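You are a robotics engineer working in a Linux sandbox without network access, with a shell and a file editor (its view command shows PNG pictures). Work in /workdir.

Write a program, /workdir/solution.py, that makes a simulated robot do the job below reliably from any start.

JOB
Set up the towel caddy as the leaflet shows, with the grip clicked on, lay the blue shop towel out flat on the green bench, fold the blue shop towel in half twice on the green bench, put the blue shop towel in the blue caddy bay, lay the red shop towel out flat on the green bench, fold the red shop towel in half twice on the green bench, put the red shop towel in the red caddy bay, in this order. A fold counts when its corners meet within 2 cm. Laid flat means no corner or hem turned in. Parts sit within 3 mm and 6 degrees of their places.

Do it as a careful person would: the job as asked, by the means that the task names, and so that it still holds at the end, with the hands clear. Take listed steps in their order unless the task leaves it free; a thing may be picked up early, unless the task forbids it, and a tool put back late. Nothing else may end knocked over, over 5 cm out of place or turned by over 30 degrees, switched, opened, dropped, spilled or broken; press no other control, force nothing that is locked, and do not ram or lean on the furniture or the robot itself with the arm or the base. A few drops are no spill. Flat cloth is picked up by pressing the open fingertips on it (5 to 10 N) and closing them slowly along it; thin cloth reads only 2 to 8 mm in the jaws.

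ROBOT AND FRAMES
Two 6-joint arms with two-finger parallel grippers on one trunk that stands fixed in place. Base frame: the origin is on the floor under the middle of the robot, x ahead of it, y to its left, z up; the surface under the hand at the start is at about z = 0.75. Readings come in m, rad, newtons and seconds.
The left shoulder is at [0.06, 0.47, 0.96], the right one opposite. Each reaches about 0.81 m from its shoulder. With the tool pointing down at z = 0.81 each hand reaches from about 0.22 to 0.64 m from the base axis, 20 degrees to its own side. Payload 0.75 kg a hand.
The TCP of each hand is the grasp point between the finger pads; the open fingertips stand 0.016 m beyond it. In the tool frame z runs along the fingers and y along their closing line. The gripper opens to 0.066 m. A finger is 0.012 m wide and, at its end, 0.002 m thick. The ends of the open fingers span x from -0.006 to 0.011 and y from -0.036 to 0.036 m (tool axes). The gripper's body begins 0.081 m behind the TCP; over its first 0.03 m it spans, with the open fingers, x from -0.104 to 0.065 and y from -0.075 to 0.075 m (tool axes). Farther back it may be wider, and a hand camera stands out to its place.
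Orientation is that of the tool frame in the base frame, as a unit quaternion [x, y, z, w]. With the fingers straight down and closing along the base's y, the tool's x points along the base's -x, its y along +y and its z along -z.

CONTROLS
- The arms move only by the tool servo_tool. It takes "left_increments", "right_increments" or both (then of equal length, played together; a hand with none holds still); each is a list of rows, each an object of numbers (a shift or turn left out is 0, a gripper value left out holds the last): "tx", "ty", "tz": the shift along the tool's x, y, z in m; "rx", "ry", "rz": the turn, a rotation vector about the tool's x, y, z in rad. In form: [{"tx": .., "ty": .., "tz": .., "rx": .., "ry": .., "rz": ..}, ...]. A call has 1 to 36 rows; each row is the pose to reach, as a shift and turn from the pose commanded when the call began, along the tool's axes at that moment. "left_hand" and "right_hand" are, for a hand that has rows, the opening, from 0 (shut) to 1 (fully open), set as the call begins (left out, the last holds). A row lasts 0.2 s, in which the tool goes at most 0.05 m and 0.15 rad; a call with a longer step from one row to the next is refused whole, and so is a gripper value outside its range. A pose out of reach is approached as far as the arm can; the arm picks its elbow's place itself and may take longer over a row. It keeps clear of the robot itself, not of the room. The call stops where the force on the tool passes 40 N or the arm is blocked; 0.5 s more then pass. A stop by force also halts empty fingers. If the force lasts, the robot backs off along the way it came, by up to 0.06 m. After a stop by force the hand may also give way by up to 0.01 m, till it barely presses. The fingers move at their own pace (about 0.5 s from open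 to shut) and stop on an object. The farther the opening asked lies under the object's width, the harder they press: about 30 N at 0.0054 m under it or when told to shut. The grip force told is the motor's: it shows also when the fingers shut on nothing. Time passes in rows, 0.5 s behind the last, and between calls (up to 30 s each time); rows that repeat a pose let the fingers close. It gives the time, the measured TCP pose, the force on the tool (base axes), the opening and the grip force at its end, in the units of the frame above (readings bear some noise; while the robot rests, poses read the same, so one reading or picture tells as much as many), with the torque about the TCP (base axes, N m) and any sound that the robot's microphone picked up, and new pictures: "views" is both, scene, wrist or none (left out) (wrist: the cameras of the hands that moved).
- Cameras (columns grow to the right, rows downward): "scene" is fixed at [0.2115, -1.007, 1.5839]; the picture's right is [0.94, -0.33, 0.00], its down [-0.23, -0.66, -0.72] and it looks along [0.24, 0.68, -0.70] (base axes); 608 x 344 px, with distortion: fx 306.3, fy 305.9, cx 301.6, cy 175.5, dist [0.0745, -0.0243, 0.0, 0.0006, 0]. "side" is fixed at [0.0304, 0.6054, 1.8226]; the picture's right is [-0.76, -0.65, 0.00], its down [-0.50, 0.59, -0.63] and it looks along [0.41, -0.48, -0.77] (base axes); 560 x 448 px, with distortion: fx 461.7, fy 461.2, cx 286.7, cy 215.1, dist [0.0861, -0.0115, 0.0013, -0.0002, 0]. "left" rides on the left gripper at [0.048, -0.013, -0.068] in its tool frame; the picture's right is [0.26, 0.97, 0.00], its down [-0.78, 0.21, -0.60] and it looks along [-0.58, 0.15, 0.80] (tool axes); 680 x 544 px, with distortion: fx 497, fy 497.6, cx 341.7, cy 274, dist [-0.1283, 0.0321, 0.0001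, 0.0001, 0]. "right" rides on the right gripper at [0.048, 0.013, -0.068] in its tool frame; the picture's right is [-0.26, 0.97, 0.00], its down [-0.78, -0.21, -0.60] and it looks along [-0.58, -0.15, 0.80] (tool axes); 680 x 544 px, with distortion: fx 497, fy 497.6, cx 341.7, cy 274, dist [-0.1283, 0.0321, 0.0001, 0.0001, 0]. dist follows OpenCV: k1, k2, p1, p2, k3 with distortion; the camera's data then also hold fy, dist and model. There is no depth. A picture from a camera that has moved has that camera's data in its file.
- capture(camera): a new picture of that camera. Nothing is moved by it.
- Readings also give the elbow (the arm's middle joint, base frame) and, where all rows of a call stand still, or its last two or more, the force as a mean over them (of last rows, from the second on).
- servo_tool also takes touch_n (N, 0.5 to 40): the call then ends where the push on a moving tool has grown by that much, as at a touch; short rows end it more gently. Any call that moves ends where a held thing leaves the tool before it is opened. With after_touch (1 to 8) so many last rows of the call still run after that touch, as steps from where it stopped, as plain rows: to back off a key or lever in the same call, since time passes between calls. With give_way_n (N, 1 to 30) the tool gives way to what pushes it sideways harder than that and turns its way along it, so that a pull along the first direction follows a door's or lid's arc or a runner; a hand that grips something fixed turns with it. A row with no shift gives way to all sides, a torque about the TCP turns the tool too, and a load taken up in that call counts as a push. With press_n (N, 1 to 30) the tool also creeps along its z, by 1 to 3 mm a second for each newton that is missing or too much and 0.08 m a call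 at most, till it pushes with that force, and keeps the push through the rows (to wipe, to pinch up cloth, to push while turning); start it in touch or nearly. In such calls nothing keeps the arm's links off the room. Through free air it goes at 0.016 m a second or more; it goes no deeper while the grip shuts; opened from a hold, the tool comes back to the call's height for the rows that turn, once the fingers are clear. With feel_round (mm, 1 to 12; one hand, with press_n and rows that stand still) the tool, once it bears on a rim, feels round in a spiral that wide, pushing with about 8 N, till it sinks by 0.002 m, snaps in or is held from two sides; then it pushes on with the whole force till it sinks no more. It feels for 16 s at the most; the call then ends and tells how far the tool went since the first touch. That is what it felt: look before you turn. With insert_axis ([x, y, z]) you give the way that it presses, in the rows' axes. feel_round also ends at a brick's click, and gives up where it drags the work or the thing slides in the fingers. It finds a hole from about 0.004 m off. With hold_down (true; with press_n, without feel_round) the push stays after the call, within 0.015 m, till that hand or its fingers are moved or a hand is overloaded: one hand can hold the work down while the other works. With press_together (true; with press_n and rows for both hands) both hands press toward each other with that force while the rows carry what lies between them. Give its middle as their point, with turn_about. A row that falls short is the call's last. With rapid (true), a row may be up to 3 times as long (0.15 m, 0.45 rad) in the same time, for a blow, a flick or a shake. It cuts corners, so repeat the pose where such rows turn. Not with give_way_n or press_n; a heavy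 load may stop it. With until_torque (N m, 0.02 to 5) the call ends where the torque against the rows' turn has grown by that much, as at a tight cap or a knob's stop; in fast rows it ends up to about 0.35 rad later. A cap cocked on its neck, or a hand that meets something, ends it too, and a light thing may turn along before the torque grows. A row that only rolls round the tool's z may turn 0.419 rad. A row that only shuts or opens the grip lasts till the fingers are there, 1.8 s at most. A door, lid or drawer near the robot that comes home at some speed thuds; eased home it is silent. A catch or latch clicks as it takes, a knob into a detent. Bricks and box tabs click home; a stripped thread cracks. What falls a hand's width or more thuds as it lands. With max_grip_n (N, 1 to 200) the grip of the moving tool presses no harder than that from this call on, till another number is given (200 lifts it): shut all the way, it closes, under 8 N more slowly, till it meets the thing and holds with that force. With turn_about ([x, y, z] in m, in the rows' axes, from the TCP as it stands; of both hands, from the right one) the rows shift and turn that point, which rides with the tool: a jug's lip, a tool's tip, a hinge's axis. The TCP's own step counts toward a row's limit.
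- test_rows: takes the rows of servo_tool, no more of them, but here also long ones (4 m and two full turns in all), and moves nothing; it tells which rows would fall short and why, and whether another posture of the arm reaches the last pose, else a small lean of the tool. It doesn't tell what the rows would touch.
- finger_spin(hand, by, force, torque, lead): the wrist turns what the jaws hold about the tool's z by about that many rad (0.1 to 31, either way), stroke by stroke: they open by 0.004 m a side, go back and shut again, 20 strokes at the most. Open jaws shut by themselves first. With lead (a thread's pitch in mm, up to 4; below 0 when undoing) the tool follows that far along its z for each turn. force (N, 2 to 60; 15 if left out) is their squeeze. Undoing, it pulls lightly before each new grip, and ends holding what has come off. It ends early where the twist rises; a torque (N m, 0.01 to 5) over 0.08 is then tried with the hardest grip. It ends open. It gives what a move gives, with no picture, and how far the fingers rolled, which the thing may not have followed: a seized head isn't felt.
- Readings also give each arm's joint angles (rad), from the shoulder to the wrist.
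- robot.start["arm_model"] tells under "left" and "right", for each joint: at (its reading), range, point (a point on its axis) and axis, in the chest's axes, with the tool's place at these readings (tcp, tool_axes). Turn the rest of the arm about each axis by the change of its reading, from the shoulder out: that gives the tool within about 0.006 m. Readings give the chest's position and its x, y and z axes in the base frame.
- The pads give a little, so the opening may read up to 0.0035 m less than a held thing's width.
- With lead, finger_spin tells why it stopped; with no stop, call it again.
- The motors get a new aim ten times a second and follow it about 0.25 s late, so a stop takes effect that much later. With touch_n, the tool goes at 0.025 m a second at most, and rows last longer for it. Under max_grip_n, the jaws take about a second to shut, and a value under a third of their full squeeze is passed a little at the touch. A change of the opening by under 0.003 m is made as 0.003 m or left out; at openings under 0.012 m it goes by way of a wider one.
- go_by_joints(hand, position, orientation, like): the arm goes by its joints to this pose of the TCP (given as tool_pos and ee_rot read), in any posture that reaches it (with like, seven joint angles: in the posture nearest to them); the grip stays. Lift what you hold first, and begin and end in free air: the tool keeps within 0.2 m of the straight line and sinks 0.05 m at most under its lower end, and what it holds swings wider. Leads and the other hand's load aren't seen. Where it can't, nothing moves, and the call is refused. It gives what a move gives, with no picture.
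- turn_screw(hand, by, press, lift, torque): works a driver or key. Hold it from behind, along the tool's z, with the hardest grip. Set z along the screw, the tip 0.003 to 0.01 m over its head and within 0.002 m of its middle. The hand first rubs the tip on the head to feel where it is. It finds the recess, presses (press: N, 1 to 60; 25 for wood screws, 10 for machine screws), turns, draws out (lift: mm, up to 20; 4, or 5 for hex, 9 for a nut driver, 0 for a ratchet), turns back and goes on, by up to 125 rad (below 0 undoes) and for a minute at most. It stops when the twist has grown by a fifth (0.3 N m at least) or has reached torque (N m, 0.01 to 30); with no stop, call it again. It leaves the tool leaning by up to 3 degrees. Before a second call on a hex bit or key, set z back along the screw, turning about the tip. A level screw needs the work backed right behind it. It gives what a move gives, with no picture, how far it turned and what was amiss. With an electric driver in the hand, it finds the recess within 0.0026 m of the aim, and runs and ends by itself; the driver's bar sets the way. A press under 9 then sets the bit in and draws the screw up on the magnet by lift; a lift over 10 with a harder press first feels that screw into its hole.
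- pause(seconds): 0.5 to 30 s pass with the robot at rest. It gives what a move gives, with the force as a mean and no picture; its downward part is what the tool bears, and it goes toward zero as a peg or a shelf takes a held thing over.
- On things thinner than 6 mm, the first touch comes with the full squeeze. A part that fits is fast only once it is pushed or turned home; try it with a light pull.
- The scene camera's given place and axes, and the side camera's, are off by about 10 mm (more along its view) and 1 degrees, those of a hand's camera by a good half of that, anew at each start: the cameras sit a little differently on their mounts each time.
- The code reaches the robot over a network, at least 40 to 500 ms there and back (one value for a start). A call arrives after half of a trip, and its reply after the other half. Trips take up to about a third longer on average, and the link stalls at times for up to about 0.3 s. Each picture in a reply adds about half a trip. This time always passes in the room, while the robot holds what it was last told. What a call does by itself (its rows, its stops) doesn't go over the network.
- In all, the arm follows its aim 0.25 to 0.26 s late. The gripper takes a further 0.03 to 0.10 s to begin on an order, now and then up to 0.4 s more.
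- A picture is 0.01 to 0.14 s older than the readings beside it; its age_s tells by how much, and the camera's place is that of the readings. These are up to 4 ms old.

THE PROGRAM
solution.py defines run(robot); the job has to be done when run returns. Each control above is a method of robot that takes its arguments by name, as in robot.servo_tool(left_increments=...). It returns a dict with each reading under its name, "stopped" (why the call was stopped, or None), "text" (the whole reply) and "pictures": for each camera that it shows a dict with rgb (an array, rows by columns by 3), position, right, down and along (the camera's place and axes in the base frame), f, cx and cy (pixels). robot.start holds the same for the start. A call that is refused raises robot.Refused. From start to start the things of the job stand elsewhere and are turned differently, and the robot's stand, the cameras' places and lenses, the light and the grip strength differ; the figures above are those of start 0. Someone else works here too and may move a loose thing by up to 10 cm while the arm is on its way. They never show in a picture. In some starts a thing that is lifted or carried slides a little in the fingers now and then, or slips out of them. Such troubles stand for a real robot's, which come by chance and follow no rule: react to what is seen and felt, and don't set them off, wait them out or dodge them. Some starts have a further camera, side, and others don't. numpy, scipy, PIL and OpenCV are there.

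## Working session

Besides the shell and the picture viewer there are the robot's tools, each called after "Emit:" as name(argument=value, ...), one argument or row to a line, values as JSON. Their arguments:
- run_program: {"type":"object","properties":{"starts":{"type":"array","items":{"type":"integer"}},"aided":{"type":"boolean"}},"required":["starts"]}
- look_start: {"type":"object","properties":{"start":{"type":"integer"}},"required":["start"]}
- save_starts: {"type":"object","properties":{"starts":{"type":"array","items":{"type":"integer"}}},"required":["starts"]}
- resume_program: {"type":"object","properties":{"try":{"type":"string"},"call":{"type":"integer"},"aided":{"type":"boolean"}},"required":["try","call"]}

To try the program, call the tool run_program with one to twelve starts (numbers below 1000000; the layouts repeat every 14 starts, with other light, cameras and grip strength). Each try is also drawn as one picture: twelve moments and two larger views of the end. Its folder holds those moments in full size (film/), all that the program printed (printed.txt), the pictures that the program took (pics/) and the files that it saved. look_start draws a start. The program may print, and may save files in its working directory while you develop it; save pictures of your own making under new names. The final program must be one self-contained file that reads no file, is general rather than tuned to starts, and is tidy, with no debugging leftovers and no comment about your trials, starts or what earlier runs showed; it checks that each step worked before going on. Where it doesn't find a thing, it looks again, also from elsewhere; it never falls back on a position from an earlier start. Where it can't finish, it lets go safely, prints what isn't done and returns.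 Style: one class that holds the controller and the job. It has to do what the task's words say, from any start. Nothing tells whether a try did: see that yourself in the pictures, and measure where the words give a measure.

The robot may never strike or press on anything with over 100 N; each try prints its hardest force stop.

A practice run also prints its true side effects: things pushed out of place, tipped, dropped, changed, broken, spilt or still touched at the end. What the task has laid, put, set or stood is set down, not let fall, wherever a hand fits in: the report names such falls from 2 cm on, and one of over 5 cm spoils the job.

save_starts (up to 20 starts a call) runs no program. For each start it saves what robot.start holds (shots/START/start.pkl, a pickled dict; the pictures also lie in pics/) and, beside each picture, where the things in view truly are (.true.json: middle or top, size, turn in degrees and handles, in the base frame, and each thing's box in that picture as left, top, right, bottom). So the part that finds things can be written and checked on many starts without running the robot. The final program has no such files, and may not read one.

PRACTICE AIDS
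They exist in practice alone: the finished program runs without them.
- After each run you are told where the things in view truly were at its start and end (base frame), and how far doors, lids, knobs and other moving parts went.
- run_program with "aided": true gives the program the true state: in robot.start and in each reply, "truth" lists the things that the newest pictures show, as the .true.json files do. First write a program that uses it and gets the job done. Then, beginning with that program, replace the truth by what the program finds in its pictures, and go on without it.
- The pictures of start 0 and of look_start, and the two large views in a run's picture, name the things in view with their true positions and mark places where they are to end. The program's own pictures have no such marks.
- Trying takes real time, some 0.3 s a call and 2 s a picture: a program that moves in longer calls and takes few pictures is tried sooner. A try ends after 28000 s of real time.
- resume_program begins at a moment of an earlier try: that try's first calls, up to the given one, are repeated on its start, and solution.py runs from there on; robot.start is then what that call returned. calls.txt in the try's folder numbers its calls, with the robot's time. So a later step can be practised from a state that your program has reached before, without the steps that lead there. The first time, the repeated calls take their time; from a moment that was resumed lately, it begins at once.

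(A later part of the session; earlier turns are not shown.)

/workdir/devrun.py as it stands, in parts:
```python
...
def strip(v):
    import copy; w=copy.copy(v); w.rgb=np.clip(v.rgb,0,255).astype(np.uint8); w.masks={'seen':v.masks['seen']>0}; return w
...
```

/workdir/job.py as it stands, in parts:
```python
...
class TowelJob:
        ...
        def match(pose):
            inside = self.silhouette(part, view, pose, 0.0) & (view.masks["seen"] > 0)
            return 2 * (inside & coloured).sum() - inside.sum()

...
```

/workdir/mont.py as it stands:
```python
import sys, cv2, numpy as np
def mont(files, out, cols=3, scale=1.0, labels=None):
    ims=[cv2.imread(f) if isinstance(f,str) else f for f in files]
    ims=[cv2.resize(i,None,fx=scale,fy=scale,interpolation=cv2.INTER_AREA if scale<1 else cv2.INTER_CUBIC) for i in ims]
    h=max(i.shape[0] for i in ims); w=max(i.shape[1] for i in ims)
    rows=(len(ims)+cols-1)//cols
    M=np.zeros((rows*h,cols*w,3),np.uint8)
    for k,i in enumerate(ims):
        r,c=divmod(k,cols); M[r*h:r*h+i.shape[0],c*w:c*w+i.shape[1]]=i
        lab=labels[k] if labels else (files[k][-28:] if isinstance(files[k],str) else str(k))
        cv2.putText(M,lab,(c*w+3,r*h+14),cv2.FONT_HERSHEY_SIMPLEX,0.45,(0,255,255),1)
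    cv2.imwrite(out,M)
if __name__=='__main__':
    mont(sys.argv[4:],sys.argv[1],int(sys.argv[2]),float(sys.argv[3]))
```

Emit:
run_program(
  starts=[28,29,30,31,32,33,34,35,36,37,38,40],
  aided=true,
)

```text
start 28: the program ran to its end; ended at 620 s after 385 calls; force stops 0; side effects: none; picture: runs/053_start28/film.png
truly, at the start (base frame, m): towel caddy middle [0.417, -0.388, 0.772], turned -86.0 degrees; caddy divider middle [0.607, -0.374, 0.792], turned -86.0 degrees; blue name clip middle [0.28, -0.398, 0.776], turned -86.0 degrees; red name clip middle [0.375, -0.391, 0.776], turned -86.0 degrees; divider grip middle [0.467, -0.384, 0.769], turned -86.0 degrees; blue shop towel middle [0.297, 0.231, 0.768], its own corners [[0.32, 0.31, 0.751], [0.263, 0.245, 0.751], [0.245, 0.111, 0.751], [0.38, 0.222, 0.751]], 24% lying open; green bench top [0.52, -0.05, 0.75], turned -90.0 degrees; blue caddy bay top [0.318, -0.395, 0.756], turned -86.0 degrees; red shop towel middle [0.499, 0.257, 0.767], its own corners [[0.396, 0.22, 0.752], [0.456, 0.223, 0.751], [0.594, 0.3, 0.751], [0.478, 0.359, 0.751]], 28% lying open; red caddy bay top [0.511, -0.381, 0.756], turned -86.0 degrees; towel caddy leaflet middle [0.759, -0.38, 0.883], turned -90.0 degrees; mug middle [0.57, -0.75, 0.972], turned -160.0 degrees; mug middle [0.39, -0.77, 0.972], turned -120.0 degrees
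truly, at the end (base frame, m): towel caddy middle [0.414, -0.388, 0.772], turned -86.0 degrees; caddy divider middle [0.414, -0.389, 0.792], turned -86.0 degrees; blue name clip middle [0.211, -0.402, 0.785], turned -86.0 degrees; red name clip middle [0.617, -0.375, 0.785], turned -86.0 degrees; divider grip middle [0.414, -0.389, 0.829], turned -86.0 degrees; blue shop towel middle [0.315, -0.395, 0.761], its own corners [[0.246, -0.327, 0.761], [0.248, -0.339, 0.761], [0.248, -0.337, 0.767], [0.245, -0.332, 0.758]], 26% lying open; green bench top [0.52, -0.05, 0.75], turned -90.0 degrees; blue caddy bay top [0.314, -0.395, 0.756], turned -86.0 degrees; red shop towel middle [0.404, -0.015, 0.763], its own corners [[0.299, -0.066, 0.76], [0.357, -0.057, 0.754], [0.529, 0.026, 0.752], [0.395, 0.086, 0.751]], 32% lying open; red caddy bay top [0.507, -0.381, 0.756], turned -86.0 degrees; mug middle [0.39, -0.77, 0.972], turned -120.0 degrees; mug middle [0.57, -0.75, 0.972], turned -160.0 degrees

start 29: the program ran to its end; ended at 459 s after 296 calls; force stops 0; side effects: none; picture: runs/053_start29/film.png
truly, at the start (base frame, m): towel caddy middle [0.417, -0.382, 0.772], turned -82.0 degrees; caddy divider middle [0.605, -0.355, 0.792], turned -82.0 degrees; blue name clip middle [0.28, -0.401, 0.776], turned -82.0 degrees; red name clip middle [0.375, -0.388, 0.776], turned -82.0 degrees; divider grip middle [0.466, -0.375, 0.769], turned -82.0 degrees; blue shop towel middle [0.297, 0.231, 0.768], its own corners [[0.32, 0.31, 0.751], [0.263, 0.245, 0.751], [0.245, 0.111, 0.751], [0.38, 0.222, 0.751]], 24% lying open; green bench top [0.52, -0.05, 0.75], turned -90.0 degrees; blue caddy bay top [0.318, -0.396, 0.756], turned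 -82.0 degrees; red shop towel middle [0.499, 0.257, 0.767], its own corners [[0.396, 0.22, 0.752], [0.456, 0.223, 0.751], [0.594, 0.3, 0.751], [0.478, 0.359, 0.751]], 28% lying open; red caddy bay top [0.51, -0.369, 0.756], turned -82.0 degrees
truly, at the end (base frame, m): towel caddy middle [0.419, -0.381, 0.772], turned -82.0 degrees; caddy divider middle [0.419, -0.382, 0.792], turned -82.0 degrees; blue name clip middle [0.218, -0.409, 0.785], turned -82.0 degrees; red name clip middle [0.62, -0.352, 0.785], turned -82.0 degrees; divider grip middle [0.419, -0.382, 0.829], turned -82.0 degrees; blue shop towel middle [0.307, -0.053, 0.759], its own corners [[0.281, 0.124, 0.751], [0.236, -0.023, 0.751], [0.362, -0.232, 0.751], [0.281, -0.142, 0.751]], 37% lying open; green bench top [0.52, -0.05, 0.75], turned -90.0 degrees; blue caddy bay top [0.32, -0.395, 0.756], turned -82.0 degrees; red shop towel middle [0.499, 0.257, 0.767], its own corners [[0.396, 0.22, 0.752], [0.456, 0.223, 0.751], [0.594, 0.3, 0.751], [0.478, 0.359, 0.751]], 28% lying open; red caddy bay top [0.512, -0.368, 0.756], turned -82.0 degrees; mug middle [0.39, -0.77, 0.972], turned -120.0 degrees; mug middle [0.57, -0.75, 0.972], turned -160.0 degrees

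start 30: the program ran to its end; ended at 773 s after 500 calls; force stops 1, the hardest at 40 N; side effects: none; picture: runs/053_start30/film.png
truly, at the start (base frame, m): towel caddy middle [0.427, -0.388, 0.772], turned -96.0 degrees; caddy divider middle [0.616, -0.407, 0.792], turned -96.0 degrees; blue name clip middle [0.29, -0.374, 0.776], turned -96.0 degrees; red name clip middle [0.385, -0.383, 0.776], turned -96.0 degrees; divider grip middle [0.477, -0.393, 0.769], turned -96.0 degrees; blue shop towel middle [0.296, 0.231, 0.768], its own corners [[0.32, 0.31, 0.751], [0.263, 0.245, 0.751], [0.245, 0.111, 0.751], [0.38, 0.222, 0.751]], 24% lying open; green bench top [0.52, -0.05, 0.75], turned -90.0 degrees; blue caddy bay top [0.328, -0.377, 0.756], turned -96.0 degrees; red shop towel middle [0.499, 0.257, 0.767], its own corners [[0.396, 0.221, 0.752], [0.456, 0.223, 0.751], [0.594, 0.3, 0.751], [0.478, 0.359, 0.751]], 28% lying open; red caddy bay top [0.521, -0.398, 0.756], turned -96.0 degrees
truly, at the end (base frame, m): towel caddy middle [0.423, -0.389, 0.772], turned -96.0 degrees; caddy divider middle [0.423, -0.389, 0.792], turned -96.0 degrees; blue name clip middle [0.221, -0.369, 0.785], turned -96.0 degrees; red name clip middle [0.624, -0.408, 0.785], turned -96.0 degrees; divider grip middle [0.423, -0.389, 0.829], turned -96.0 degrees; blue shop towel middle [0.322, -0.368, 0.762], its own corners [[0.27, -0.278, 0.766], [0.263, -0.308, 0.761], [0.262, -0.309, 0.766], [0.265, -0.291, 0.759]], 27% lying open; green bench top [0.52, -0.05, 0.75], turned -90.0 degrees; blue caddy bay top [0.323, -0.378, 0.756], turned -96.0 degrees; red shop towel middle [0.367, -0.017, 0.755], its own corners [[0.426, -0.101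, 0.751], [0.472, -0.142, 0.774], [0.464, 0.12, 0.76], [0.3, 0.109, 0.752]], 67% lying open; red caddy bay top [0.516, -0.398, 0.756], turned -96.0 degrees; mug middle [0.39, -0.77, 0.972], turned -120.0 degrees; mug middle [0.57, -0.75, 0.972], turned -160.0 degrees

start 31: the program ran to its end; ended at 800 s after 514 calls; force stops 0; side effects: none; picture: runs/053_start31/film.png
truly, at the start (base frame, m): towel caddy middle [0.408, -0.375, 0.772], turned -90.0 degrees; caddy divider middle [0.598, -0.376, 0.792], turned -90.0 degrees; blue name clip middle [0.27, -0.373, 0.776], turned -90.0 degrees; red name clip middle [0.366, -0.374, 0.776], turned -90.0 degrees; divider grip middle [0.458, -0.375, 0.769], turned -90.0 degrees; blue shop towel middle [0.296, 0.231, 0.768], its own corners [[0.32, 0.31, 0.751], [0.263, 0.245, 0.751], [0.245, 0.111, 0.751], [0.38, 0.222, 0.751]], 24% lying open; green bench top [0.52, -0.05, 0.75], turned -90.0 degrees; blue caddy bay top [0.308, -0.374, 0.756], turned -90.0 degrees; red shop towel middle [0.499, 0.257, 0.767], its own corners [[0.396, 0.221, 0.752], [0.456, 0.223, 0.751], [0.594, 0.3, 0.751], [0.478, 0.359, 0.751]], 28% lying open; red caddy bay top [0.502, -0.375, 0.756], turned -90.0 degrees; towel caddy leaflet middle [0.735, -0.35, 0.883], turned -91.0 degrees; mug middle [0.39, -0.77, 0.972], turned -120.0 degrees
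truly, at the end (base frame, m): towel caddy middle [0.408, -0.376, 0.772], turned -91.0 degrees; caddy divider middle [0.409, -0.376, 0.792], turned -91.0 degrees; blue name clip middle [0.206, -0.373, 0.785], turned -91.0 degrees; red name clip middle [0.612, -0.377, 0.785], turned -91.0 degrees; divider grip middle [0.409, -0.376, 0.829], turned -91.0 degrees; blue shop towel middle [0.303, -0.361, 0.76], its own corners [[0.37, -0.29, 0.76], [0.365, -0.292, 0.759], [0.365, -0.292, 0.757], [0.372, -0.307, 0.76]], 27% lying open; green bench top [0.52, -0.05, 0.75], turned -90.0 degrees; blue caddy bay top [0.308, -0.375, 0.756], turned -91.0 degrees; red shop towel middle [0.417, -0.064, 0.753], its own corners [[0.281, -0.019, 0.751], [0.363, -0.239, 0.763], [0.595, -0.106, 0.757], [0.504, 0.031, 0.751]], 85% lying open; red caddy bay top [0.502, -0.377, 0.756], turned -91.0 degrees; mug middle [0.39, -0.77, 0.972], turned -120.0 degrees; mug middle [0.57, -0.75, 0.972], turned -160.0 degrees

start 32: the program ran to its end; ended at 690 s after 463 calls; force stops 1, the hardest at 40 N; side effects: none; picture: runs/053_start32/film.png
truly, at the start (base frame, m): towel caddy middle [0.429, -0.403, 0.772], turned -94.0 degrees; caddy divider middle [0.618, -0.418, 0.792], turned -94.0 degrees; blue name clip middle [0.291, -0.393, 0.776], turned -94.0 degrees; red name clip middle [0.387, -0.4, 0.776], turned -94.0 degrees; divider grip middle [0.479, -0.407, 0.769], turned -94.0 degrees; blue shop towel middle [0.297, 0.231, 0.768], its own corners [[0.32, 0.31, 0.751], [0.263, 0.245, 0.751], [0.245, 0.111, 0.751], [0.38, 0.222, 0.751]], 24% lying open; green bench top [0.52, -0.05, 0.75], turned -90.0 degrees; blue caddy bay top [0.329, -0.396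, 0.756], turned -94.0 degrees; red shop towel middle [0.499, 0.257, 0.767], its own corners [[0.396, 0.22, 0.752], [0.456, 0.223, 0.751], [0.594, 0.3, 0.751], [0.478, 0.359, 0.751]], 28% lying open; red caddy bay top [0.522, -0.411, 0.756], turned -94.0 degrees; towel caddy leaflet middle [0.759, -0.38, 0.883], turned -90.0 degrees
truly, at the end (base frame, m): towel caddy middle [0.426, -0.403, 0.772], turned -95.0 degrees; caddy divider middle [0.427, -0.403, 0.792], turned -95.0 degrees; blue name clip middle [0.224, -0.386, 0.785], turned -95.0 degrees; red name clip middle [0.628, -0.421, 0.785], turned -95.0 degrees; divider grip middle [0.427, -0.403, 0.829], turned -95.0 degrees; blue shop towel middle [0.325, -0.398, 0.762], its own corners [[0.263, -0.321, 0.761], [0.257, -0.338, 0.759], [0.259, -0.339, 0.768], [0.263, -0.335, 0.757]], 26% lying open; green bench top [0.52, -0.05, 0.75], turned -90.0 degrees; blue caddy bay top [0.327, -0.395, 0.756], turned -95.0 degrees; red shop towel middle [0.403, -0.011, 0.76], its own corners [[0.496, 0.052, 0.754], [0.392, 0.024, 0.754], [0.466, 0.024, 0.762], [0.258, 0.014, 0.771]], 27% lying open; red caddy bay top [0.52, -0.411, 0.756], turned -95.0 degrees; mug middle [0.39, -0.77, 0.972], turned -120.0 degrees; mug middle [0.57, -0.75, 0.972], turned -160.0 degrees

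start 33: the program ran to its end; ended at 566 s after 324 calls; force stops 0; side effects: blue towel is still touched; picture: runs/053_start33/film.png
truly, at the start (base frame, m): towel caddy middle [0.402, -0.376, 0.772], turned -94.0 degrees; caddy divider middle [0.591, -0.388, 0.792], turned -94.0 degrees; blue name clip middle [0.264, -0.368, 0.776], turned -94.0 degrees; red name clip middle [0.36, -0.374, 0.776], turned -94.0 degrees; divider grip middle [0.452, -0.38, 0.769], turned -94.0 degrees; blue shop towel middle [0.297, 0.231, 0.768], its own corners [[0.32, 0.31, 0.751], [0.263, 0.245, 0.751], [0.245, 0.111, 0.751], [0.38, 0.222, 0.751]], 24% lying open; green bench top [0.52, -0.05, 0.75], turned -90.0 degrees; blue caddy bay top [0.302, -0.37, 0.756], turned -94.0 degrees; red shop towel middle [0.499, 0.257, 0.767], its own corners [[0.396, 0.22, 0.752], [0.456, 0.223, 0.751], [0.594, 0.3, 0.751], [0.478, 0.359, 0.751]], 28% lying open; red caddy bay top [0.495, -0.382, 0.756], turned -94.0 degrees
truly, at the end (base frame, m): towel caddy middle [0.398, -0.376, 0.772], turned -94.0 degrees; caddy divider middle [0.398, -0.376, 0.792], turned -94.0 degrees; blue name clip middle [0.196, -0.362, 0.785], turned -94.0 degrees; red name clip middle [0.601, -0.389, 0.785], turned -94.0 degrees; divider grip middle [0.398, -0.376, 0.829], turned -94.0 degrees; blue shop towel middle [0.267, -0.453, 0.992], its own corners [[0.163, -0.452, 0.982], [0.186, -0.443, 0.981], [0.186, -0.437, 0.984], [0.19, -0.456, 0.98]], 10% lying open; blue caddy bay top [0.298, -0.369, 0.756], turned -94.0 degrees; red shop towel middle [0.5, 0.255, 0.767], its own corners [[0.415, 0.199, 0.753], [0.456, 0.223, 0.751], [0.594, 0.3, 0.751], [0.479, 0.359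, 0.751]], 28% lying open; red caddy bay top [0.492, -0.382, 0.756], turned -94.0 degrees; mug middle [0.39, -0.77, 0.972], turned -120.0 degrees; mug middle [0.57, -0.75, 0.972], turned -160.0 degrees

start 34: the program ran to its end; ended at 876 s after 527 calls; force stops 0; side effects: none; picture: runs/053_start34/film.png
truly, at the start (base frame, m): towel caddy middle [0.406, -0.4, 0.772], turned -89.0 degrees; caddy divider middle [0.596, -0.398, 0.792], turned -89.0 degrees; blue name clip middle [0.268, -0.401, 0.776], turned -89.0 degrees; red name clip middle [0.364, -0.4, 0.776], turned -89.0 degrees; divider grip middle [0.456, -0.399, 0.769], turned -89.0 degrees; blue shop towel middle [0.297, 0.231, 0.768], its own corners [[0.32, 0.31, 0.751], [0.263, 0.245, 0.751], [0.245, 0.111, 0.751], [0.38, 0.222, 0.751]], 24% lying open; green bench top [0.52, -0.05, 0.75], turned -90.0 degrees; blue caddy bay top [0.306, -0.401, 0.756], turned -89.0 degrees; red shop towel middle [0.499, 0.257, 0.767], its own corners [[0.396, 0.22, 0.752], [0.456, 0.223, 0.751], [0.594, 0.3, 0.751], [0.478, 0.359, 0.751]], 28% lying open; red caddy bay top [0.5, -0.399, 0.756], turned -89.0 degrees; mug middle [0.39, -0.77, 0.972], turned -120.0 degrees; towel caddy leaflet middle [0.739, -0.416, 0.883], turned -91.0 degrees; mug middle [0.57, -0.75, 0.972], turned -160.0 degrees
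truly, at the end (base frame, m): towel caddy middle [0.402, -0.401, 0.772], turned -89.0 degrees; caddy divider middle [0.403, -0.401, 0.792], turned -89.0 degrees; blue name clip middle [0.2, -0.403, 0.785], turned -89.0 degrees; red name clip middle [0.605, -0.4, 0.785], turned -89.0 degrees; divider grip middle [0.403, -0.401, 0.829], turned -89.0 degrees; blue shop towel middle [0.299, -0.392, 0.762], its own corners [[0.347, -0.308, 0.772], [0.332, -0.327, 0.767], [0.338, -0.322, 0.764], [0.341, -0.309, 0.769]], 26% lying open; green bench top [0.52, -0.05, 0.75], turned -90.0 degrees; blue caddy bay top [0.302, -0.402, 0.756], turned -89.0 degrees; red shop towel middle [0.444, -0.033, 0.753], its own corners [[0.329, -0.18, 0.751], [0.559, -0.158, 0.754], [0.566, 0.106, 0.768], [0.303, 0.091, 0.751]], 91% lying open; red caddy bay top [0.496, -0.4, 0.756], turned -89.0 degrees; mug middle [0.39, -0.77, 0.972], turned -120.0 degrees; mug middle [0.57, -0.75, 0.972], turned -160.0 degrees

start 35: the program ran to its end; ended at 775 s after 527 calls; force stops 2, the hardest at 40 N; side effects: none; picture: runs/053_start35/film.png
truly, at the start (base frame, m): towel caddy middle [0.422, -0.408, 0.772], turned -100.0 degrees; caddy divider middle [0.61, -0.44, 0.792], turned -100.0 degrees; blue name clip middle [0.286, -0.384, 0.776], turned -100.0 degrees; red name clip middle [0.381, -0.4, 0.776], turned -100.0 degrees; divider grip middle [0.472, -0.416, 0.769], turned -100.0 degrees; blue shop towel middle [0.297, 0.231, 0.768], its own corners [[0.32, 0.31, 0.751], [0.263, 0.245, 0.751], [0.245, 0.111, 0.751], [0.38, 0.222, 0.751]], 24% lying open; green bench top [0.52, -0.05, 0.75], turned -90.0 degrees; blue caddy bay top [0.324, -0.391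, 0.756], turned -100.0 degrees; red shop towel middle [0.499, 0.257, 0.767], its own corners [[0.396, 0.22, 0.752], [0.456, 0.223, 0.751], [0.594, 0.3, 0.751], [0.478, 0.359, 0.751]], 28% lying open; red caddy bay top [0.515, -0.424, 0.756], turned -100.0 degrees; towel caddy leaflet middle [0.759, -0.38, 0.883], turned -90.0 degrees
truly, at the end (base frame, m): towel caddy middle [0.419, -0.407, 0.772], turned -100.0 degrees; caddy divider middle [0.419, -0.407, 0.792], turned -100.0 degrees; blue name clip middle [0.218, -0.373, 0.785], turned -100.0 degrees; red name clip middle [0.618, -0.443, 0.785], turned -100.0 degrees; divider grip middle [0.419, -0.407, 0.829], turned -100.0 degrees; blue shop towel middle [0.321, -0.38, 0.761], its own corners [[0.256, -0.297, 0.757], [0.269, -0.319, 0.761], [0.269, -0.318, 0.763], [0.254, -0.309, 0.757]], 28% lying open; green bench top [0.52, -0.05, 0.75], turned -90.0 degrees; blue caddy bay top [0.32, -0.39, 0.756], turned -100.0 degrees; red shop towel middle [0.368, 0.07, 0.755], its own corners [[0.265, -0.094, 0.751], [0.506, -0.007, 0.757], [0.461, 0.237, 0.759], [0.311, 0.175, 0.751]], 80% lying open; red caddy bay top [0.511, -0.423, 0.756], turned -100.0 degrees; mug middle [0.39, -0.77, 0.972], turned -120.0 degrees; mug middle [0.57, -0.75, 0.972], turned -160.0 degrees

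start 36: the program ran to its end; ended at 1242 s after 724 calls; force stops 0; side effects: none; picture: runs/053_start36/film.png
truly, at the start (base frame, m): towel caddy middle [0.422, -0.39, 0.772], turned -95.0 degrees; caddy divider middle [0.611, -0.407, 0.792], turned -95.0 degrees; blue name clip middle [0.285, -0.377, 0.776], turned -95.0 degrees; red name clip middle [0.38, -0.386, 0.776], turned -95.0 degrees; divider grip middle [0.472, -0.394, 0.769], turned -95.0 degrees; blue shop towel middle [0.296, 0.231, 0.768], its own corners [[0.32, 0.31, 0.751], [0.263, 0.245, 0.751], [0.245, 0.111, 0.751], [0.38, 0.222, 0.751]], 24% lying open; green bench top [0.52, -0.05, 0.75], turned -90.0 degrees; blue caddy bay top [0.323, -0.381, 0.756], turned -95.0 degrees; red shop towel middle [0.499, 0.257, 0.767], its own corners [[0.396, 0.221, 0.752], [0.456, 0.223, 0.751], [0.594, 0.3, 0.751], [0.478, 0.359, 0.751]], 28% lying open; red caddy bay top [0.516, -0.398, 0.756], turned -95.0 degrees
truly, at the end (base frame, m): towel caddy middle [0.42, -0.391, 0.772], turned -95.0 degrees; caddy divider middle [0.421, -0.391, 0.792], turned -95.0 degrees; blue name clip middle [0.218, -0.373, 0.785], turned -95.0 degrees; red name clip middle [0.622, -0.41, 0.785], turned -95.0 degrees; divider grip middle [0.421, -0.391, 0.829], turned -95.0 degrees; blue shop towel middle [0.323, -0.373, 0.762], its own corners [[0.388, -0.308, 0.76], [0.384, -0.32, 0.771], [0.389, -0.309, 0.767], [0.373, -0.32, 0.761]], 24% lying open; green bench top [0.52, -0.05, 0.75], turned -90.0 degrees; blue caddy bay top [0.321, -0.382, 0.756], turned -95.0 degrees; red shop towel middle [0.371, -0.003, 0.752], its own corners [[0.244, -0.149, 0.757], [0.505, -0.127,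 0.763], [0.492, 0.14, 0.764], [0.231, 0.121, 0.753]], 97% lying open; red caddy bay top [0.514, -0.399, 0.756], turned -95.0 degrees; mug middle [0.39, -0.77, 0.972], turned -120.0 degrees; mug middle [0.57, -0.75, 0.972], turned -160.0 degrees

start 37: the program ran to its end; ended at 434 s after 287 calls; force stops 0; side effects: none; picture: runs/053_start37/film.png
truly, at the start (base frame, m): towel caddy middle [0.417, -0.402, 0.772], turned -100.0 degrees; caddy divider middle [0.604, -0.435, 0.792], turned -100.0 degrees; blue name clip middle [0.281, -0.378, 0.776], turned -100.0 degrees; red name clip middle [0.375, -0.395, 0.776], turned -100.0 degrees; divider grip middle [0.466, -0.411, 0.769], turned -100.0 degrees; blue shop towel middle [0.296, 0.231, 0.768], its own corners [[0.32, 0.31, 0.751], [0.263, 0.245, 0.751], [0.245, 0.111, 0.751], [0.38, 0.222, 0.751]], 24% lying open; green bench top [0.52, -0.05, 0.75], turned -90.0 degrees; blue caddy bay top [0.318, -0.385, 0.756], turned -100.0 degrees; red shop towel middle [0.499, 0.257, 0.767], its own corners [[0.396, 0.221, 0.752], [0.456, 0.223, 0.751], [0.594, 0.3, 0.751], [0.478, 0.359, 0.751]], 28% lying open; red caddy bay top [0.509, -0.418, 0.756], turned -100.0 degrees
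truly, at the end (base frame, m): towel caddy middle [0.414, -0.402, 0.772], turned -100.0 degrees; caddy divider middle [0.415, -0.401, 0.792], turned -100.0 degrees; blue name clip middle [0.214, -0.366, 0.785], turned -100.0 degrees; red name clip middle [0.613, -0.438, 0.785], turned -100.0 degrees; divider grip middle [0.415, -0.401, 0.829], turned -100.0 degrees; blue shop towel middle [0.465, -0.017, 0.752], its own corners [[0.406, 0.124, 0.752], [0.404, -0.153, 0.753], [0.399, -0.158, 0.751], [0.404, 0.118, 0.751]], 52% lying open; green bench top [0.52, -0.05, 0.75], turned -90.0 degrees; blue caddy bay top [0.316, -0.384, 0.756], turned -100.0 degrees; red shop towel middle [0.499, 0.257, 0.767], its own corners [[0.396, 0.221, 0.752], [0.456, 0.223, 0.751], [0.594, 0.3, 0.751], [0.478, 0.359, 0.751]], 28% lying open; red caddy bay top [0.507, -0.418, 0.756], turned -100.0 degrees; mug middle [0.39, -0.77, 0.972], turned -120.0 degrees; mug middle [0.57, -0.75, 0.972], turned -160.0 degrees

start 38: the program ran to its end; ended at 423 s after 254 calls; force stops 0; side effects: none; picture: runs/053_start38/film.png
truly, at the start (base frame, m): towel caddy middle [0.414, -0.405, 0.772], turned -104.0 degrees; caddy divider middle [0.599, -0.45, 0.792], turned -104.0 degrees; blue name clip middle [0.28, -0.373, 0.776], turned -104.0 degrees; red name clip middle [0.374, -0.396, 0.776], turned -104.0 degrees; divider grip middle [0.463, -0.417, 0.769], turned -104.0 degrees; blue shop towel middle [0.297, 0.231, 0.768], its own corners [[0.32, 0.31, 0.751], [0.263, 0.245, 0.751], [0.245, 0.111, 0.751], [0.38, 0.222, 0.751]], 24% lying open; green bench top [0.52, -0.05, 0.75], turned -90.0 degrees; blue caddy bay top [0.317, -0.382, 0.756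], turned -104.0 degrees; red shop towel middle [0.499, 0.257, 0.767], its own corners [[0.396, 0.22, 0.752], [0.456, 0.223, 0.751], [0.594, 0.3, 0.751], [0.478, 0.359, 0.751]], 28% lying open; red caddy bay top [0.506, -0.427, 0.756], turned -104.0 degrees
truly, at the end (base frame, m): towel caddy middle [0.412, -0.405, 0.772], turned -104.0 degrees; caddy divider middle [0.413, -0.406, 0.792], turned -104.0 degrees; blue name clip middle [0.215, -0.356, 0.785], turned -104.0 degrees; red name clip middle [0.609, -0.455, 0.785], turned -104.0 degrees; divider grip middle [0.413, -0.406, 0.829], turned -104.0 degrees; blue shop towel middle [0.374, -0.027, 0.751], its own corners [[0.243, 0.113, 0.751], [0.234, -0.154, 0.756], [0.502, -0.173, 0.751], [0.512, 0.097, 0.751]], 97% lying open; green bench top [0.52, -0.05, 0.75], turned -90.0 degrees; blue caddy bay top [0.315, -0.381, 0.756], turned -104.0 degrees; red shop towel middle [0.499, 0.257, 0.767], its own corners [[0.396, 0.22, 0.752], [0.456, 0.223, 0.751], [0.594, 0.3, 0.751], [0.478, 0.359, 0.751]], 28% lying open; red caddy bay top [0.504, -0.428, 0.756], turned -104.0 degrees; mug middle [0.39, -0.77, 0.972], turned -120.0 degrees; mug middle [0.57, -0.75, 0.972], turned -160.0 degrees

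start 40: the program ran to its end; ended at 1096 s after 667 calls; force stops 1, the hardest at 40 N; side effects: none; picture: runs/053_start40/film.png
truly, at the start (base frame, m): towel caddy middle [0.406, -0.404, 0.772], turned -95.0 degrees; caddy divider middle [0.595, -0.419, 0.792], turned -95.0 degrees; blue name clip middle [0.268, -0.393, 0.776], turned -95.0 degrees; red name clip middle [0.364, -0.401, 0.776], turned -95.0 degrees; divider grip middle [0.456, -0.408, 0.769], turned -95.0 degrees; blue shop towel middle [0.297, 0.231, 0.768], its own corners [[0.32, 0.31, 0.751], [0.263, 0.245, 0.751], [0.245, 0.111, 0.751], [0.38, 0.222, 0.751]], 24% lying open; green bench top [0.52, -0.05, 0.75], turned -90.0 degrees; blue caddy bay top [0.306, -0.396, 0.756], turned -95.0 degrees; red shop towel middle [0.499, 0.257, 0.767], its own corners [[0.396, 0.22, 0.752], [0.456, 0.223, 0.751], [0.594, 0.3, 0.751], [0.478, 0.359, 0.751]], 28% lying open; red caddy bay top [0.499, -0.412, 0.756], turned -95.0 degrees
truly, at the end (base frame, m): towel caddy middle [0.406, -0.405, 0.772], turned -95.0 degrees; caddy divider middle [0.407, -0.406, 0.792], turned -95.0 degrees; blue name clip middle [0.203, -0.388, 0.785], turned -95.0 degrees; red name clip middle [0.608, -0.42, 0.785], turned -95.0 degrees; divider grip middle [0.407, -0.406, 0.829], turned -95.0 degrees; blue shop towel middle [0.305, -0.402, 0.763], its own corners [[0.241, -0.335, 0.759], [0.246, -0.333, 0.76], [0.247, -0.333, 0.765], [0.243, -0.337, 0.757]], 24% lying open; green bench top [0.52, -0.05, 0.75], turned -90.0 degrees; blue caddy bay top [0.307, -0.397, 0.756], turned -95.0 degrees; red shop towel middle [0.498, -0.412, 0.764], its own corners [[0.426, -0.353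, 0.761], [0.44, -0.347, 0.757], [0.431, -0.35, 0.758], [0.424, -0.356, 0.757]], 25% lying open; red caddy bay top [0.5, -0.412, 0.756], turned -95.0 degrees; mug middle [0.39, -0.77, 0.972], turned -120.0 degrees; mug middle [0.57, -0.75, 0.972], turned -160.0 degrees
```

```bash
cd /workdir && cat > an.py <<'E'
import sys,glob,re,numpy as np
def gaps(C,area):
    D=lambda a,b,k=3:round(np.linalg.norm((C[a]-C[b])[:k]))
    if area>.4: return min([[D(a,b) for a,b in P] for P in (((0,1),(2,3)),((0,3),(1,2)))])
    return max(D(a,b) for a in range(4) for b in range(4))
for d in sorted(glob.glob(f'runs/{sys.argv[1]}*')):
    out=[]; last=None
    for l in open(d+'/log.txt'):
        m=re.match(r'\[(\d+) \d+s\] SEEN (\w+) area ([\d.]+).*TRUE (.*)',l)
        if m:
            T=eval(m[4]); a=float(m[3]); g=T and gaps(np.array(T[0]),a)
            out.append(f'{m[1]}:{a*100:.0f}'+(f'({g})'.replace(' ','') if T and np.max(g)<70 else '')); continue
        m=re.match(r'\[\d+ \d+s\] (\w+)(.*)',l)
        if not m:
            if 'Error' in l: out.append(l.strip()[:80])
            continue
        k=m[1]
        if k=='STATE': out.append({'None':'?','0':'F0','1':'F1','2':'F2'}[m[2].split()[1]])
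        elif k in('slide','stretched','hanging','jammed','smooth','towed','swept','widths'): out.append(dict(slide='sl',stretched='st',hanging='LAY',jammed='JAM',smooth='sm',towed='',swept='',widths='fold')[k])
        elif k in('DONE','TOWEL','ASSEMBLY'): out.append(k+m[2][:60]+'\n     ')
        elif k=='MISS' and 'None' not in m[2][:6]: out.append('STOP')
    print(d[5:8]+d[14:],*filter(None,out))
E
python3 an.py 053
```

```text
05328 164:24 ? STOP 184:58 st LAY 206:96 F0 sm sm 242:97 F0 fold 266:50([5,6]) F1 sl 284:50([5,6]) F1 fold 308:25(19) F2 sl 327:25(19) F2 352:25(12) DONE blue
      365:27 ? sl 383:31 ? TOWEL FAILED red the right hand cannot reach [0.54 0.03 0.85]
     
05329 163:24 ? 181:54 st 200:56 ? STOP LAY 233:32 ? sl 251:32 ? 275:33 ? STOP 295:32 st ? TOWEL FAILED blue the blue towel is not folded and stowed
     
05330 STOP 171:24 ? STOP 191:56 st LAY 213:95 F0 sm sm 249:96 F0 fold 273:50([4,5]) F1 sl 291:50([4,5]) F1 fold 315:25(20) F2 sl 334:25(19) F2 359:27(32) DONE blue
      372:27 ? sl 390:31 ? 408:36 st ? 426:48 st LAY 456:65 ? sl 474:66 ? STOP 499:67 ? TOWEL FAILED red the red towel is not folded and stowed
     
05331 164:24 ? 182:52 st LAY 204:94 F0 sm sm 240:95 F0 fold 264:50([8,9]) F1 sl 288:50([8,9]) F1 sl 306:50([8,9]) F1 JAM fold 332:26(18) F2 sl 352:27(17) F2 378:26(17) DONE blue
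      391:27 ? sl 409:33 ? 427:35 st LAY 449:57 ? 473:62 ? sl 491:79 ? 513:86 ? TOWEL FAILED red the red towel is not folded and stowed
     
05332 176:24 ? 194:55 st LAY 216:94 F0 sm sm 252:95 F0 fold 276:50([9,9]) F1 sl 294:50([9,11]) F1 fold 318:26(22) F2 sl 337:26(22) F2 362:24(20) DONE blue
      375:27 ? sl 393:32 ? 411:43 st LAY 443:28 ? sl 461:27 ? TOWEL FAILED red the right hand cannot reach [0.51 0.05 0.85]
     
05333 163:24 ? STOP 189:52 st ? STOP 209:71 st LAY 231:95 F0 sm sm 267:96 F0 fold 291:50([12,7]) F1 sl 309:50([13,7]) F1 TOWEL FAILED blue the right hand cannot reach [ 0.38 -0.07  0.86]
     
05334 163:24 ? 181:52 st LAY 203:71 ? 221:88 st LAY 243:98 F0 sm sm 279:97 F0 fold 303:50([7,7]) F1 sl 321:50([7,7]) F1 fold 345:26(18) F2 sl 364:26(17) F2 389:26(25) DONE blue
      402:27 ? sl 420:32 ? 438:36 st ? 456:54 st LAY 486:64 ? sl 504:64 ? LAY 526:92 ? TOWEL FAILED red the red towel is not folded and stowed
     
05335 176:24 ? 194:56 st LAY 216:92 ? 235:95 F0 sm sm 271:96 F0 fold 295:50([5,4]) F1 sl 313:50([5,4]) F1 fold 337:28(20) F2 sl 356:28(21) F2 381:27(26) DONE blue
      394:27 ? sl 412:32 ? 430:36 st ? 448:42 st LAY 472:70 ? LAY 504:73 ? 526:81 ? TOWEL FAILED red the red towel is not folded and stowed
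     
05336 164:24 ? STOP 190:53 st ? STOP 210:65 st LAY 240:66 ? 258:84 st LAY 280:92 ? 299:91 ? STOP LAY 323:96 F0 sm sm 359:97 F0 fold 383:50([23,10]) F1 sl 401:50([22,11]) F1 fold 425:25(24) F2 sl 444:26(25) F2 469:24(20) DONE blue
      482:27 ? sl 500:33 ? 518:42 st LAY 548:50 ? LAY 570:90 ? LAY 592:97 F0 sm sm TOWEL FAILED red the red towel is not to be seen
     
05337 164:24 ? 182:54 st LAY 204:73 ? LAY 226:94 F0 sm sm 262:96 F0 fold 286:50([6,7]) F1 TOWEL FAILED blue the right hand cannot reach [ 0.47 -0.01  0.85]
     
05338 164:24 ? 182:51 st LAY 204:92 ? LAY 226:98 F0 sm sm 253:76 TOWEL FAILED blue the blue towel is not folded and stowed
     
05340 165:24 ? STOP 191:51 st ? STOP 211:70 st LAY 233:94 F0 sm sm 269:96 F0 fold 293:50([4,4]) F1 sl 311:49([4,3]) F1 fold 335:25(19) F2 sl 354:25(18) F2 379:23(10) DONE blue
      392:27 ? sl 410:33 ? 428:42 st LAY 452:67 ? LAY 474:74 ? STOP 494:78 st LAY 516:93 F0 sm sm 552:97 F0 fold 576:51([7,10]) F1 sl 594:50([8,10]) F1 JAM fold 622:25(21) F2 sl 641:26(21) F2 666:23(18) DONE red
     
```

```bash
cd /workdir && grep -h -B0 "TEXT" runs/053*/log.txt | grep -v -i "click" | sed 's/^\[[0-9]*\] TEXT//' | cut -c1-260 | sort | uniq -c | sort -rn | head -30; grep "MISS" runs/053*/log.txt | grep -v "MISS None" | cut -c6-200
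```

```text
     31 --
     12  ['heard: snap']
      4  ['stopped in row 1 (right hand): the force on the tool passed its limit at 40 N (the readings are from after the stop); the commanded pose is now the measured one']
      2  ["right hand out of reach, approached as far as the arm can: row 3 (row 3: the arm would meet the robot's body; short by 0.007 m and 0.0 rad)"]
      1  ['stopped in row 4 (left hand): the held thing left the tool; the commanded pose is now the measured one']
      1  ['stopped in row 16 (right hand): the force on the tool passed its limit at 40 N (the readings are from after the stop); the commanded pose is now the measured one']
      1  ['stopped (left hand): the held thing left the tool; the commanded pose is now the measured one']
      1  ["right hand out of reach, approached as far as the arm can: row 4 (row 4: the arm would meet the robot's body; short by 0.01 m and 0.017 rad)"]
      1  ["right hand out of reach, approached as far as the arm can: row 4 (row 4: the arm would meet the robot's body; short by 0.004 m and 0.052 rad)"]
      1  ["right hand out of reach, approached as far as the arm can: row 3 (row 3: the arm would meet the robot's body; short by 0.006 m and 0.0 rad)"]
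      1  ["right hand out of reach, approached as far as the arm can: row 3 (row 3: the arm would meet the robot's body; short by 0.005 m and 0.0 rad)"]
      1  ["right hand out of reach, approached as far as the arm can: row 3 (row 3: the arm would meet the robot's body; short by 0.003 m and 0.0 rad)"]
      1  ["right hand out of reach, approached as far as the arm can: row 1 (row 1: the arm would meet the robot's body; short by 0.012 m and 0.0 rad)"]
      1  ["right hand out of reach, approached as far as the arm can: row 1 (row 1: the arm would meet the robot's body; short by 0.01 m and 0.017 rad)"]
      1  ["right hand out of reach, approached as far as the arm can: row 1 (row 1: the arm would meet the robot's body; short by 0.01 m and 0.0 rad)"]
      1  ["left hand out of reach, approached as far as the arm can: row 5 (row 5: the arm would meet the robot's body; short by 0.008 m and 0.017 rad)"]
      1  ["left hand out of reach, approached as far as the arm can: row 4 (row 4: the arm would meet the robot's body; short by 0.004 m and 0.0 rad)"]
      1  ["left hand out of reach, approached as far as the arm can: row 1 (row 1: the arm can't take that pose from this posture; short by 0.0 m and 0.052 rad)"]
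053_start28/log.txt:[171 269s] MISS out of reach {'left': [2.0, -2.0, 1.0], 'right': [0.0, 1.0, 4.0]}
053_start29/log.txt:[209 322s] MISS stopped in row 4 (left hand): the held thing left the tool; the commanded pose is now the measured one {'left': [245.0, -0.0, -239.0], 'right': [248.0, 6.0, -2
053_start29/log.txt:[282 437s] MISS out of reach {'left': [-0.0, 2.0, 2.0], 'right': [-1.0, -1.0, 2.0]}
053_start30/log.txt:[135 199s] MISS stopped in row 16 (right hand): the force on the tool passed its limit at 40 N (the readings are from after the stop); the commanded pose is now the measured o
053_start30/log.txt:[178 264s] MISS out of reach {'left': [1.0, -0.0, 2.0], 'right': [0.0, 0.0, 10.0]}
053_start30/log.txt:[481 744s] MISS out of reach {'right': [10.0, -5.0, 3.0]}
053_start33/log.txt:[170 289s] MISS out of reach {'left': [0.0, 0.0, 15.0], 'right': [1.0, 4.0, 26.0]}
053_start33/log.txt:[196 335s] MISS out of reach {'left': [-2.0, 1.0, 0.0], 'right': [-1.0, -2.0, 8.0]}
053_start36/log.txt:[171 276s] MISS out of reach {'left': [-1.0, -0.0, 14.0], 'right': [1.0, -2.0, 26.0]}
053_start36/log.txt:[197 321s] MISS out of reach {'left': [0.0, -0.0, 2.0], 'right': [-0.0, -1.0, 6.0]}
053_start36/log.txt:[306 511s] MISS out of reach {'left': [-0.0, -1.0, 3.0], 'right': [1.0, 0.0, 1.0]}
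053_start40/log.txt:[172 268s] MISS out of reach {'left': [0.0, 1.0, 15.0], 'right': [1.0, 0.0, 32.0]}
053_start40/log.txt:[198 312s] MISS out of reach {'left': [-1.0, 2.0, 1.0], 'right': [0.0, -2.0, 8.0]}
053_start40/log.txt:[481 788s] MISS out of reach {'left': [0.0, 2.0, 4.0], 'right': [0.0, 0.0, 8.0]}
```

```bash
cd /workdir && cat > an2.py <<'E'
# components of fold 2: corners relative to the lowest one, x along the way of laying
import sys,glob,re,numpy as np
for d in sorted(glob.glob(f'runs/{sys.argv[1]}*')):
    L=open(d+'/log.txt').read().split('\n'); T=eval(L[0].split('TUNE')[1]); 
    for i,l in enumerate(L):
        if 'STATE' in l and l.endswith(' 2') and any('widths' in x for x in L[i-4:i]):
            C=np.array(eval(L[i-1].split('TRUE')[1])[0]); w=T['way']
            H=np.array(eval('['+[x for x in L[:i] if 'TRUE hanging' in x][-1].split('hanging [')[1].split(']]')[0]+']]'))
            o=np.argsort(-w*H[:,0]); R=(C[o]-C[o[0]]*[1,1,0])*[-w,1,1]; Hh=(H[o]-[H[:,0].mean(),H[:,1].mean(),0])*[w,1,1]
            wd=[x for x in L[:i] if 'widths' in x][-1].split('widths')[1]
            print(d[14:],w,T['lean'],T['shift'],T['bites'][1],'hang',Hh.round().astype(int).tolist(),'end',R.tolist(),wd,'y',C[:,1].mean().round())
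E
python3 an2.py 053
```

```text
28 1 1.0 0.0 0.066 hang [[14, 1, 27], [6, -1, 21], [-2, 2, 34], [-18, -3, 36]] end [[0, 0, 2], [15, 3, 2], [10, 4, 4], [17, 5, 9]]  [0.0034, 0.0044] y -89.0
30 1 0 0.0138 0.066 hang [[12, -1, 24], [6, -3, 15], [-2, 9, 44], [-16, -4, 48]] end [[0, 0, 3], [17, 3, 2], [-1, 10, 5], [2, 9, 9]]  [0.0044, 0.0037] y -88.0
31 1 1.0 0.0 0.056 hang [[18, -1, 13], [-4, -6, 12], [-6, 7, 34], [-9, 1, 12]] end [[0, 0, 1], [5, -3, 2], [-7, 10, 4], [9, 4, 2]]  [0.009, 0.0032] y 35.0
32 1 1.0 0.0 0.066 hang [[12, 4, 23], [9, 4, 10], [0, -4, 33], [-22, -4, 39]] end [[0, 0, 3], [20, 9, 3], [3, -1, 4], [5, 1, 13]]  [0.003, 0.0047] y -67.0
34 1 0 0.0138 0.066 hang [[12, 2, 16], [12, -2, 15], [-8, -2, 34], [-16, 2, 45]] end [[0, 0, 6], [5, -5, 6], [-7, -9, 7], [-12, -7, 12]]  [0.0042, 0.0034] y 49.0
35 1 1.0 0.0 0.056 hang [[10, -5, 27], [8, -2, 13], [-4, 7, 33], [-14, 1, 39]] end [[0, 0, 2], [20, 4, 1], [7, 17, 5], [7, 15, 8]]  [0.0038, 0.0042] y -82.0
36 1 1.0 0.0 0.066 hang [[7, 2, 27], [3, 5, 29], [3, -17, 38], [-14, 9, 44]] end [[0, 0, 5], [11, -2, 10], [-6, -19, 6], [0, -1, 15]]  [0.0039, 0.0039] y 58.0
40 1 1.0 0.0 0.066 hang [[14, 1, 30], [11, -3, 28], [-7, 3, 36], [-19, -2, 39]] end [[0, 0, 1], [6, -1, 2], [12, 6, 2], [16, 9, 7]]  [0.0033, 0.0037] y -78.0
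40 1 1.0 0.0 0.066 hang [[16, 11, 17], [14, 4, 32], [-7, -8, 36], [-23, -6, 38]] end [[0, 0, 1], [-19, -9, 1], [-7, -14, 1], [-5, -13, 4]]  [0.0033, 0.0039] y -70.0
```

```bash
cd /workdir && cat > an3.py <<'E'
# stow: plies bottom->top, offset along +y (longer) / x relative to the mean, at each stage
import sys,glob,re,numpy as np
for d in sorted(glob.glob(f'runs/{sys.argv[1]}*')):
    L=open(d+'/log.txt').read().split('\n')
    for i,l in enumerate(L):
        if 'TRUE scooped' in l:
            pre=[x for x in L[:i] if 'SEEN' in x][-1]; post=[x for x in L[i:] if 'SEEN' in x][0]
            g=lambda x:np.array(eval('[['+x.split('TRUE')[1].split('[[')[-1].lstrip('[').split(']]')[0]+']]'))
            H=g([x for x in L[:i] if 'TRUE hanging' in x][-1]); w=eval(L[0].split('TUNE')[1])['way']; o=np.argsort(-w*H[:,0])
            S=[g(pre)]+[g(x) for x in L[i:i+6] if re.search(r's\] TRUE',x)]+[g(post)]
            print(d[14:],*[str((C[o,1]-C[o[0],1]).tolist()).replace(' ','') for C in S],'x',(S[0][o,0]-S[0][o[0],0]).tolist(),(S[-1][o,0]-S[-1][o[0],0]).tolist(),'z',S[-1][o,2].tolist(),[x for x in L[i:] if ' width' in x][0].split('width')[1],'top',pre.split(',')[-3],post.split(',')[-3])
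E
python3 an3.py 053; python3 - <<'E'
import glob,sys
sys.path.insert(0,'/workdir')
from mont import mont
fs=[];
for k,ns in ((28,(308,352)),(30,(315,359)),(32,(318,362)),(35,(337,381)),(34,(345,389)),(40,(335,379))):
    fs+=[f'/workdir/runs/053_start{k}/o_{n}.png' for n in ns]
import cv2
mont([cv2.resize(cv2.imread(f)[100:300,100:300],None,fx=1.7,fy=1.7,interpolation=cv2.INTER_CUBIC) for f in fs],'/workdir/v/a.png',4,1,[f[-12:-4] for f in fs])
E
```

```text
28 [0,15,10,17] [0,15,11,15] [0,16,5,11] [0,6,-6,-4] [0,5,-7,-5] x [0, 2, 3, 4] [0, 1, 3, 3] z [8, 11, 11, 17]  0.0039 top  0.78  0.781
30 [0,16,-2,0] [0,16,-2,-1] [0,15,-7,-3] [0,14,-15,-16] [0,13,-17,-18] x [0, 4, 10, 9] [0, 5, -2, -3] z [9, 16, 11, 16]  0.0071 top  0.788  0.785
31 [0,6,-7,9] [0,6,-9,8] [0,5,-7,8] [0,0,-14,1] [0,0,-15,2] x [0, -2, 9, 5] [0, 0, 7, 5] z [7, 9, 10, 10]  0.0035 top  0.769  0.78
32 [0,20,2,4] [0,21,3,4] [0,21,3,8] [0,13,-4,-3] [0,14,-3,-4] x [0, 9, -1, 0] [0, 0, -6, -4] z [7, 11, 9, 18]  0.0047 top  0.775  0.782
34 [0,4,-8,-12] [0,3,-10,-14] [0,-2,-17,-21] [0,-2,-19,-24] [0,-1,-14,-19] x [0, -6, -9, -6] [0, -6, -9, -15] z [22, 19, 14, 17]  0.0053 top  0.768  0.787
35 [0,19,4,5] [0,21,7,8] [0,20,0,3] [0,12,-10,-8] [0,12,-10,-9] x [0, 8, 18, 17] [0, 2, 15, 15] z [7, 7, 11, 13]  0.0068 top  0.769  0.783
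36 [0,10,-7,0] [0,9,-8,-4] [0,7,-7,0] [0,-2,-12,-13] [0,-1,-12,-12] x [0, -1, -19, 0] [0, 1, -15, -4] z [10, 17, 11, 21]  0.0037 top  0.769  0.787
40 [0,6,13,15] [0,5,11,13] [0,6,12,14] [0,2,5,4] [0,2,4,4] x [0, -1, 6, 9] [0, -2, 3, 4] z [7, 9, 10, 15]  0.0038 top  0.774  0.791
40 [0,-18,-7,-5] [0,-22,-9,-6] [0,-18,-10,-6] [0,4,-5,0] [0,3,-6,-3] x [0, -10, -14, -14] [0, 9, -7, -5] z [8, 7, 7, 11]  0.004 top  0.787  0.794
```

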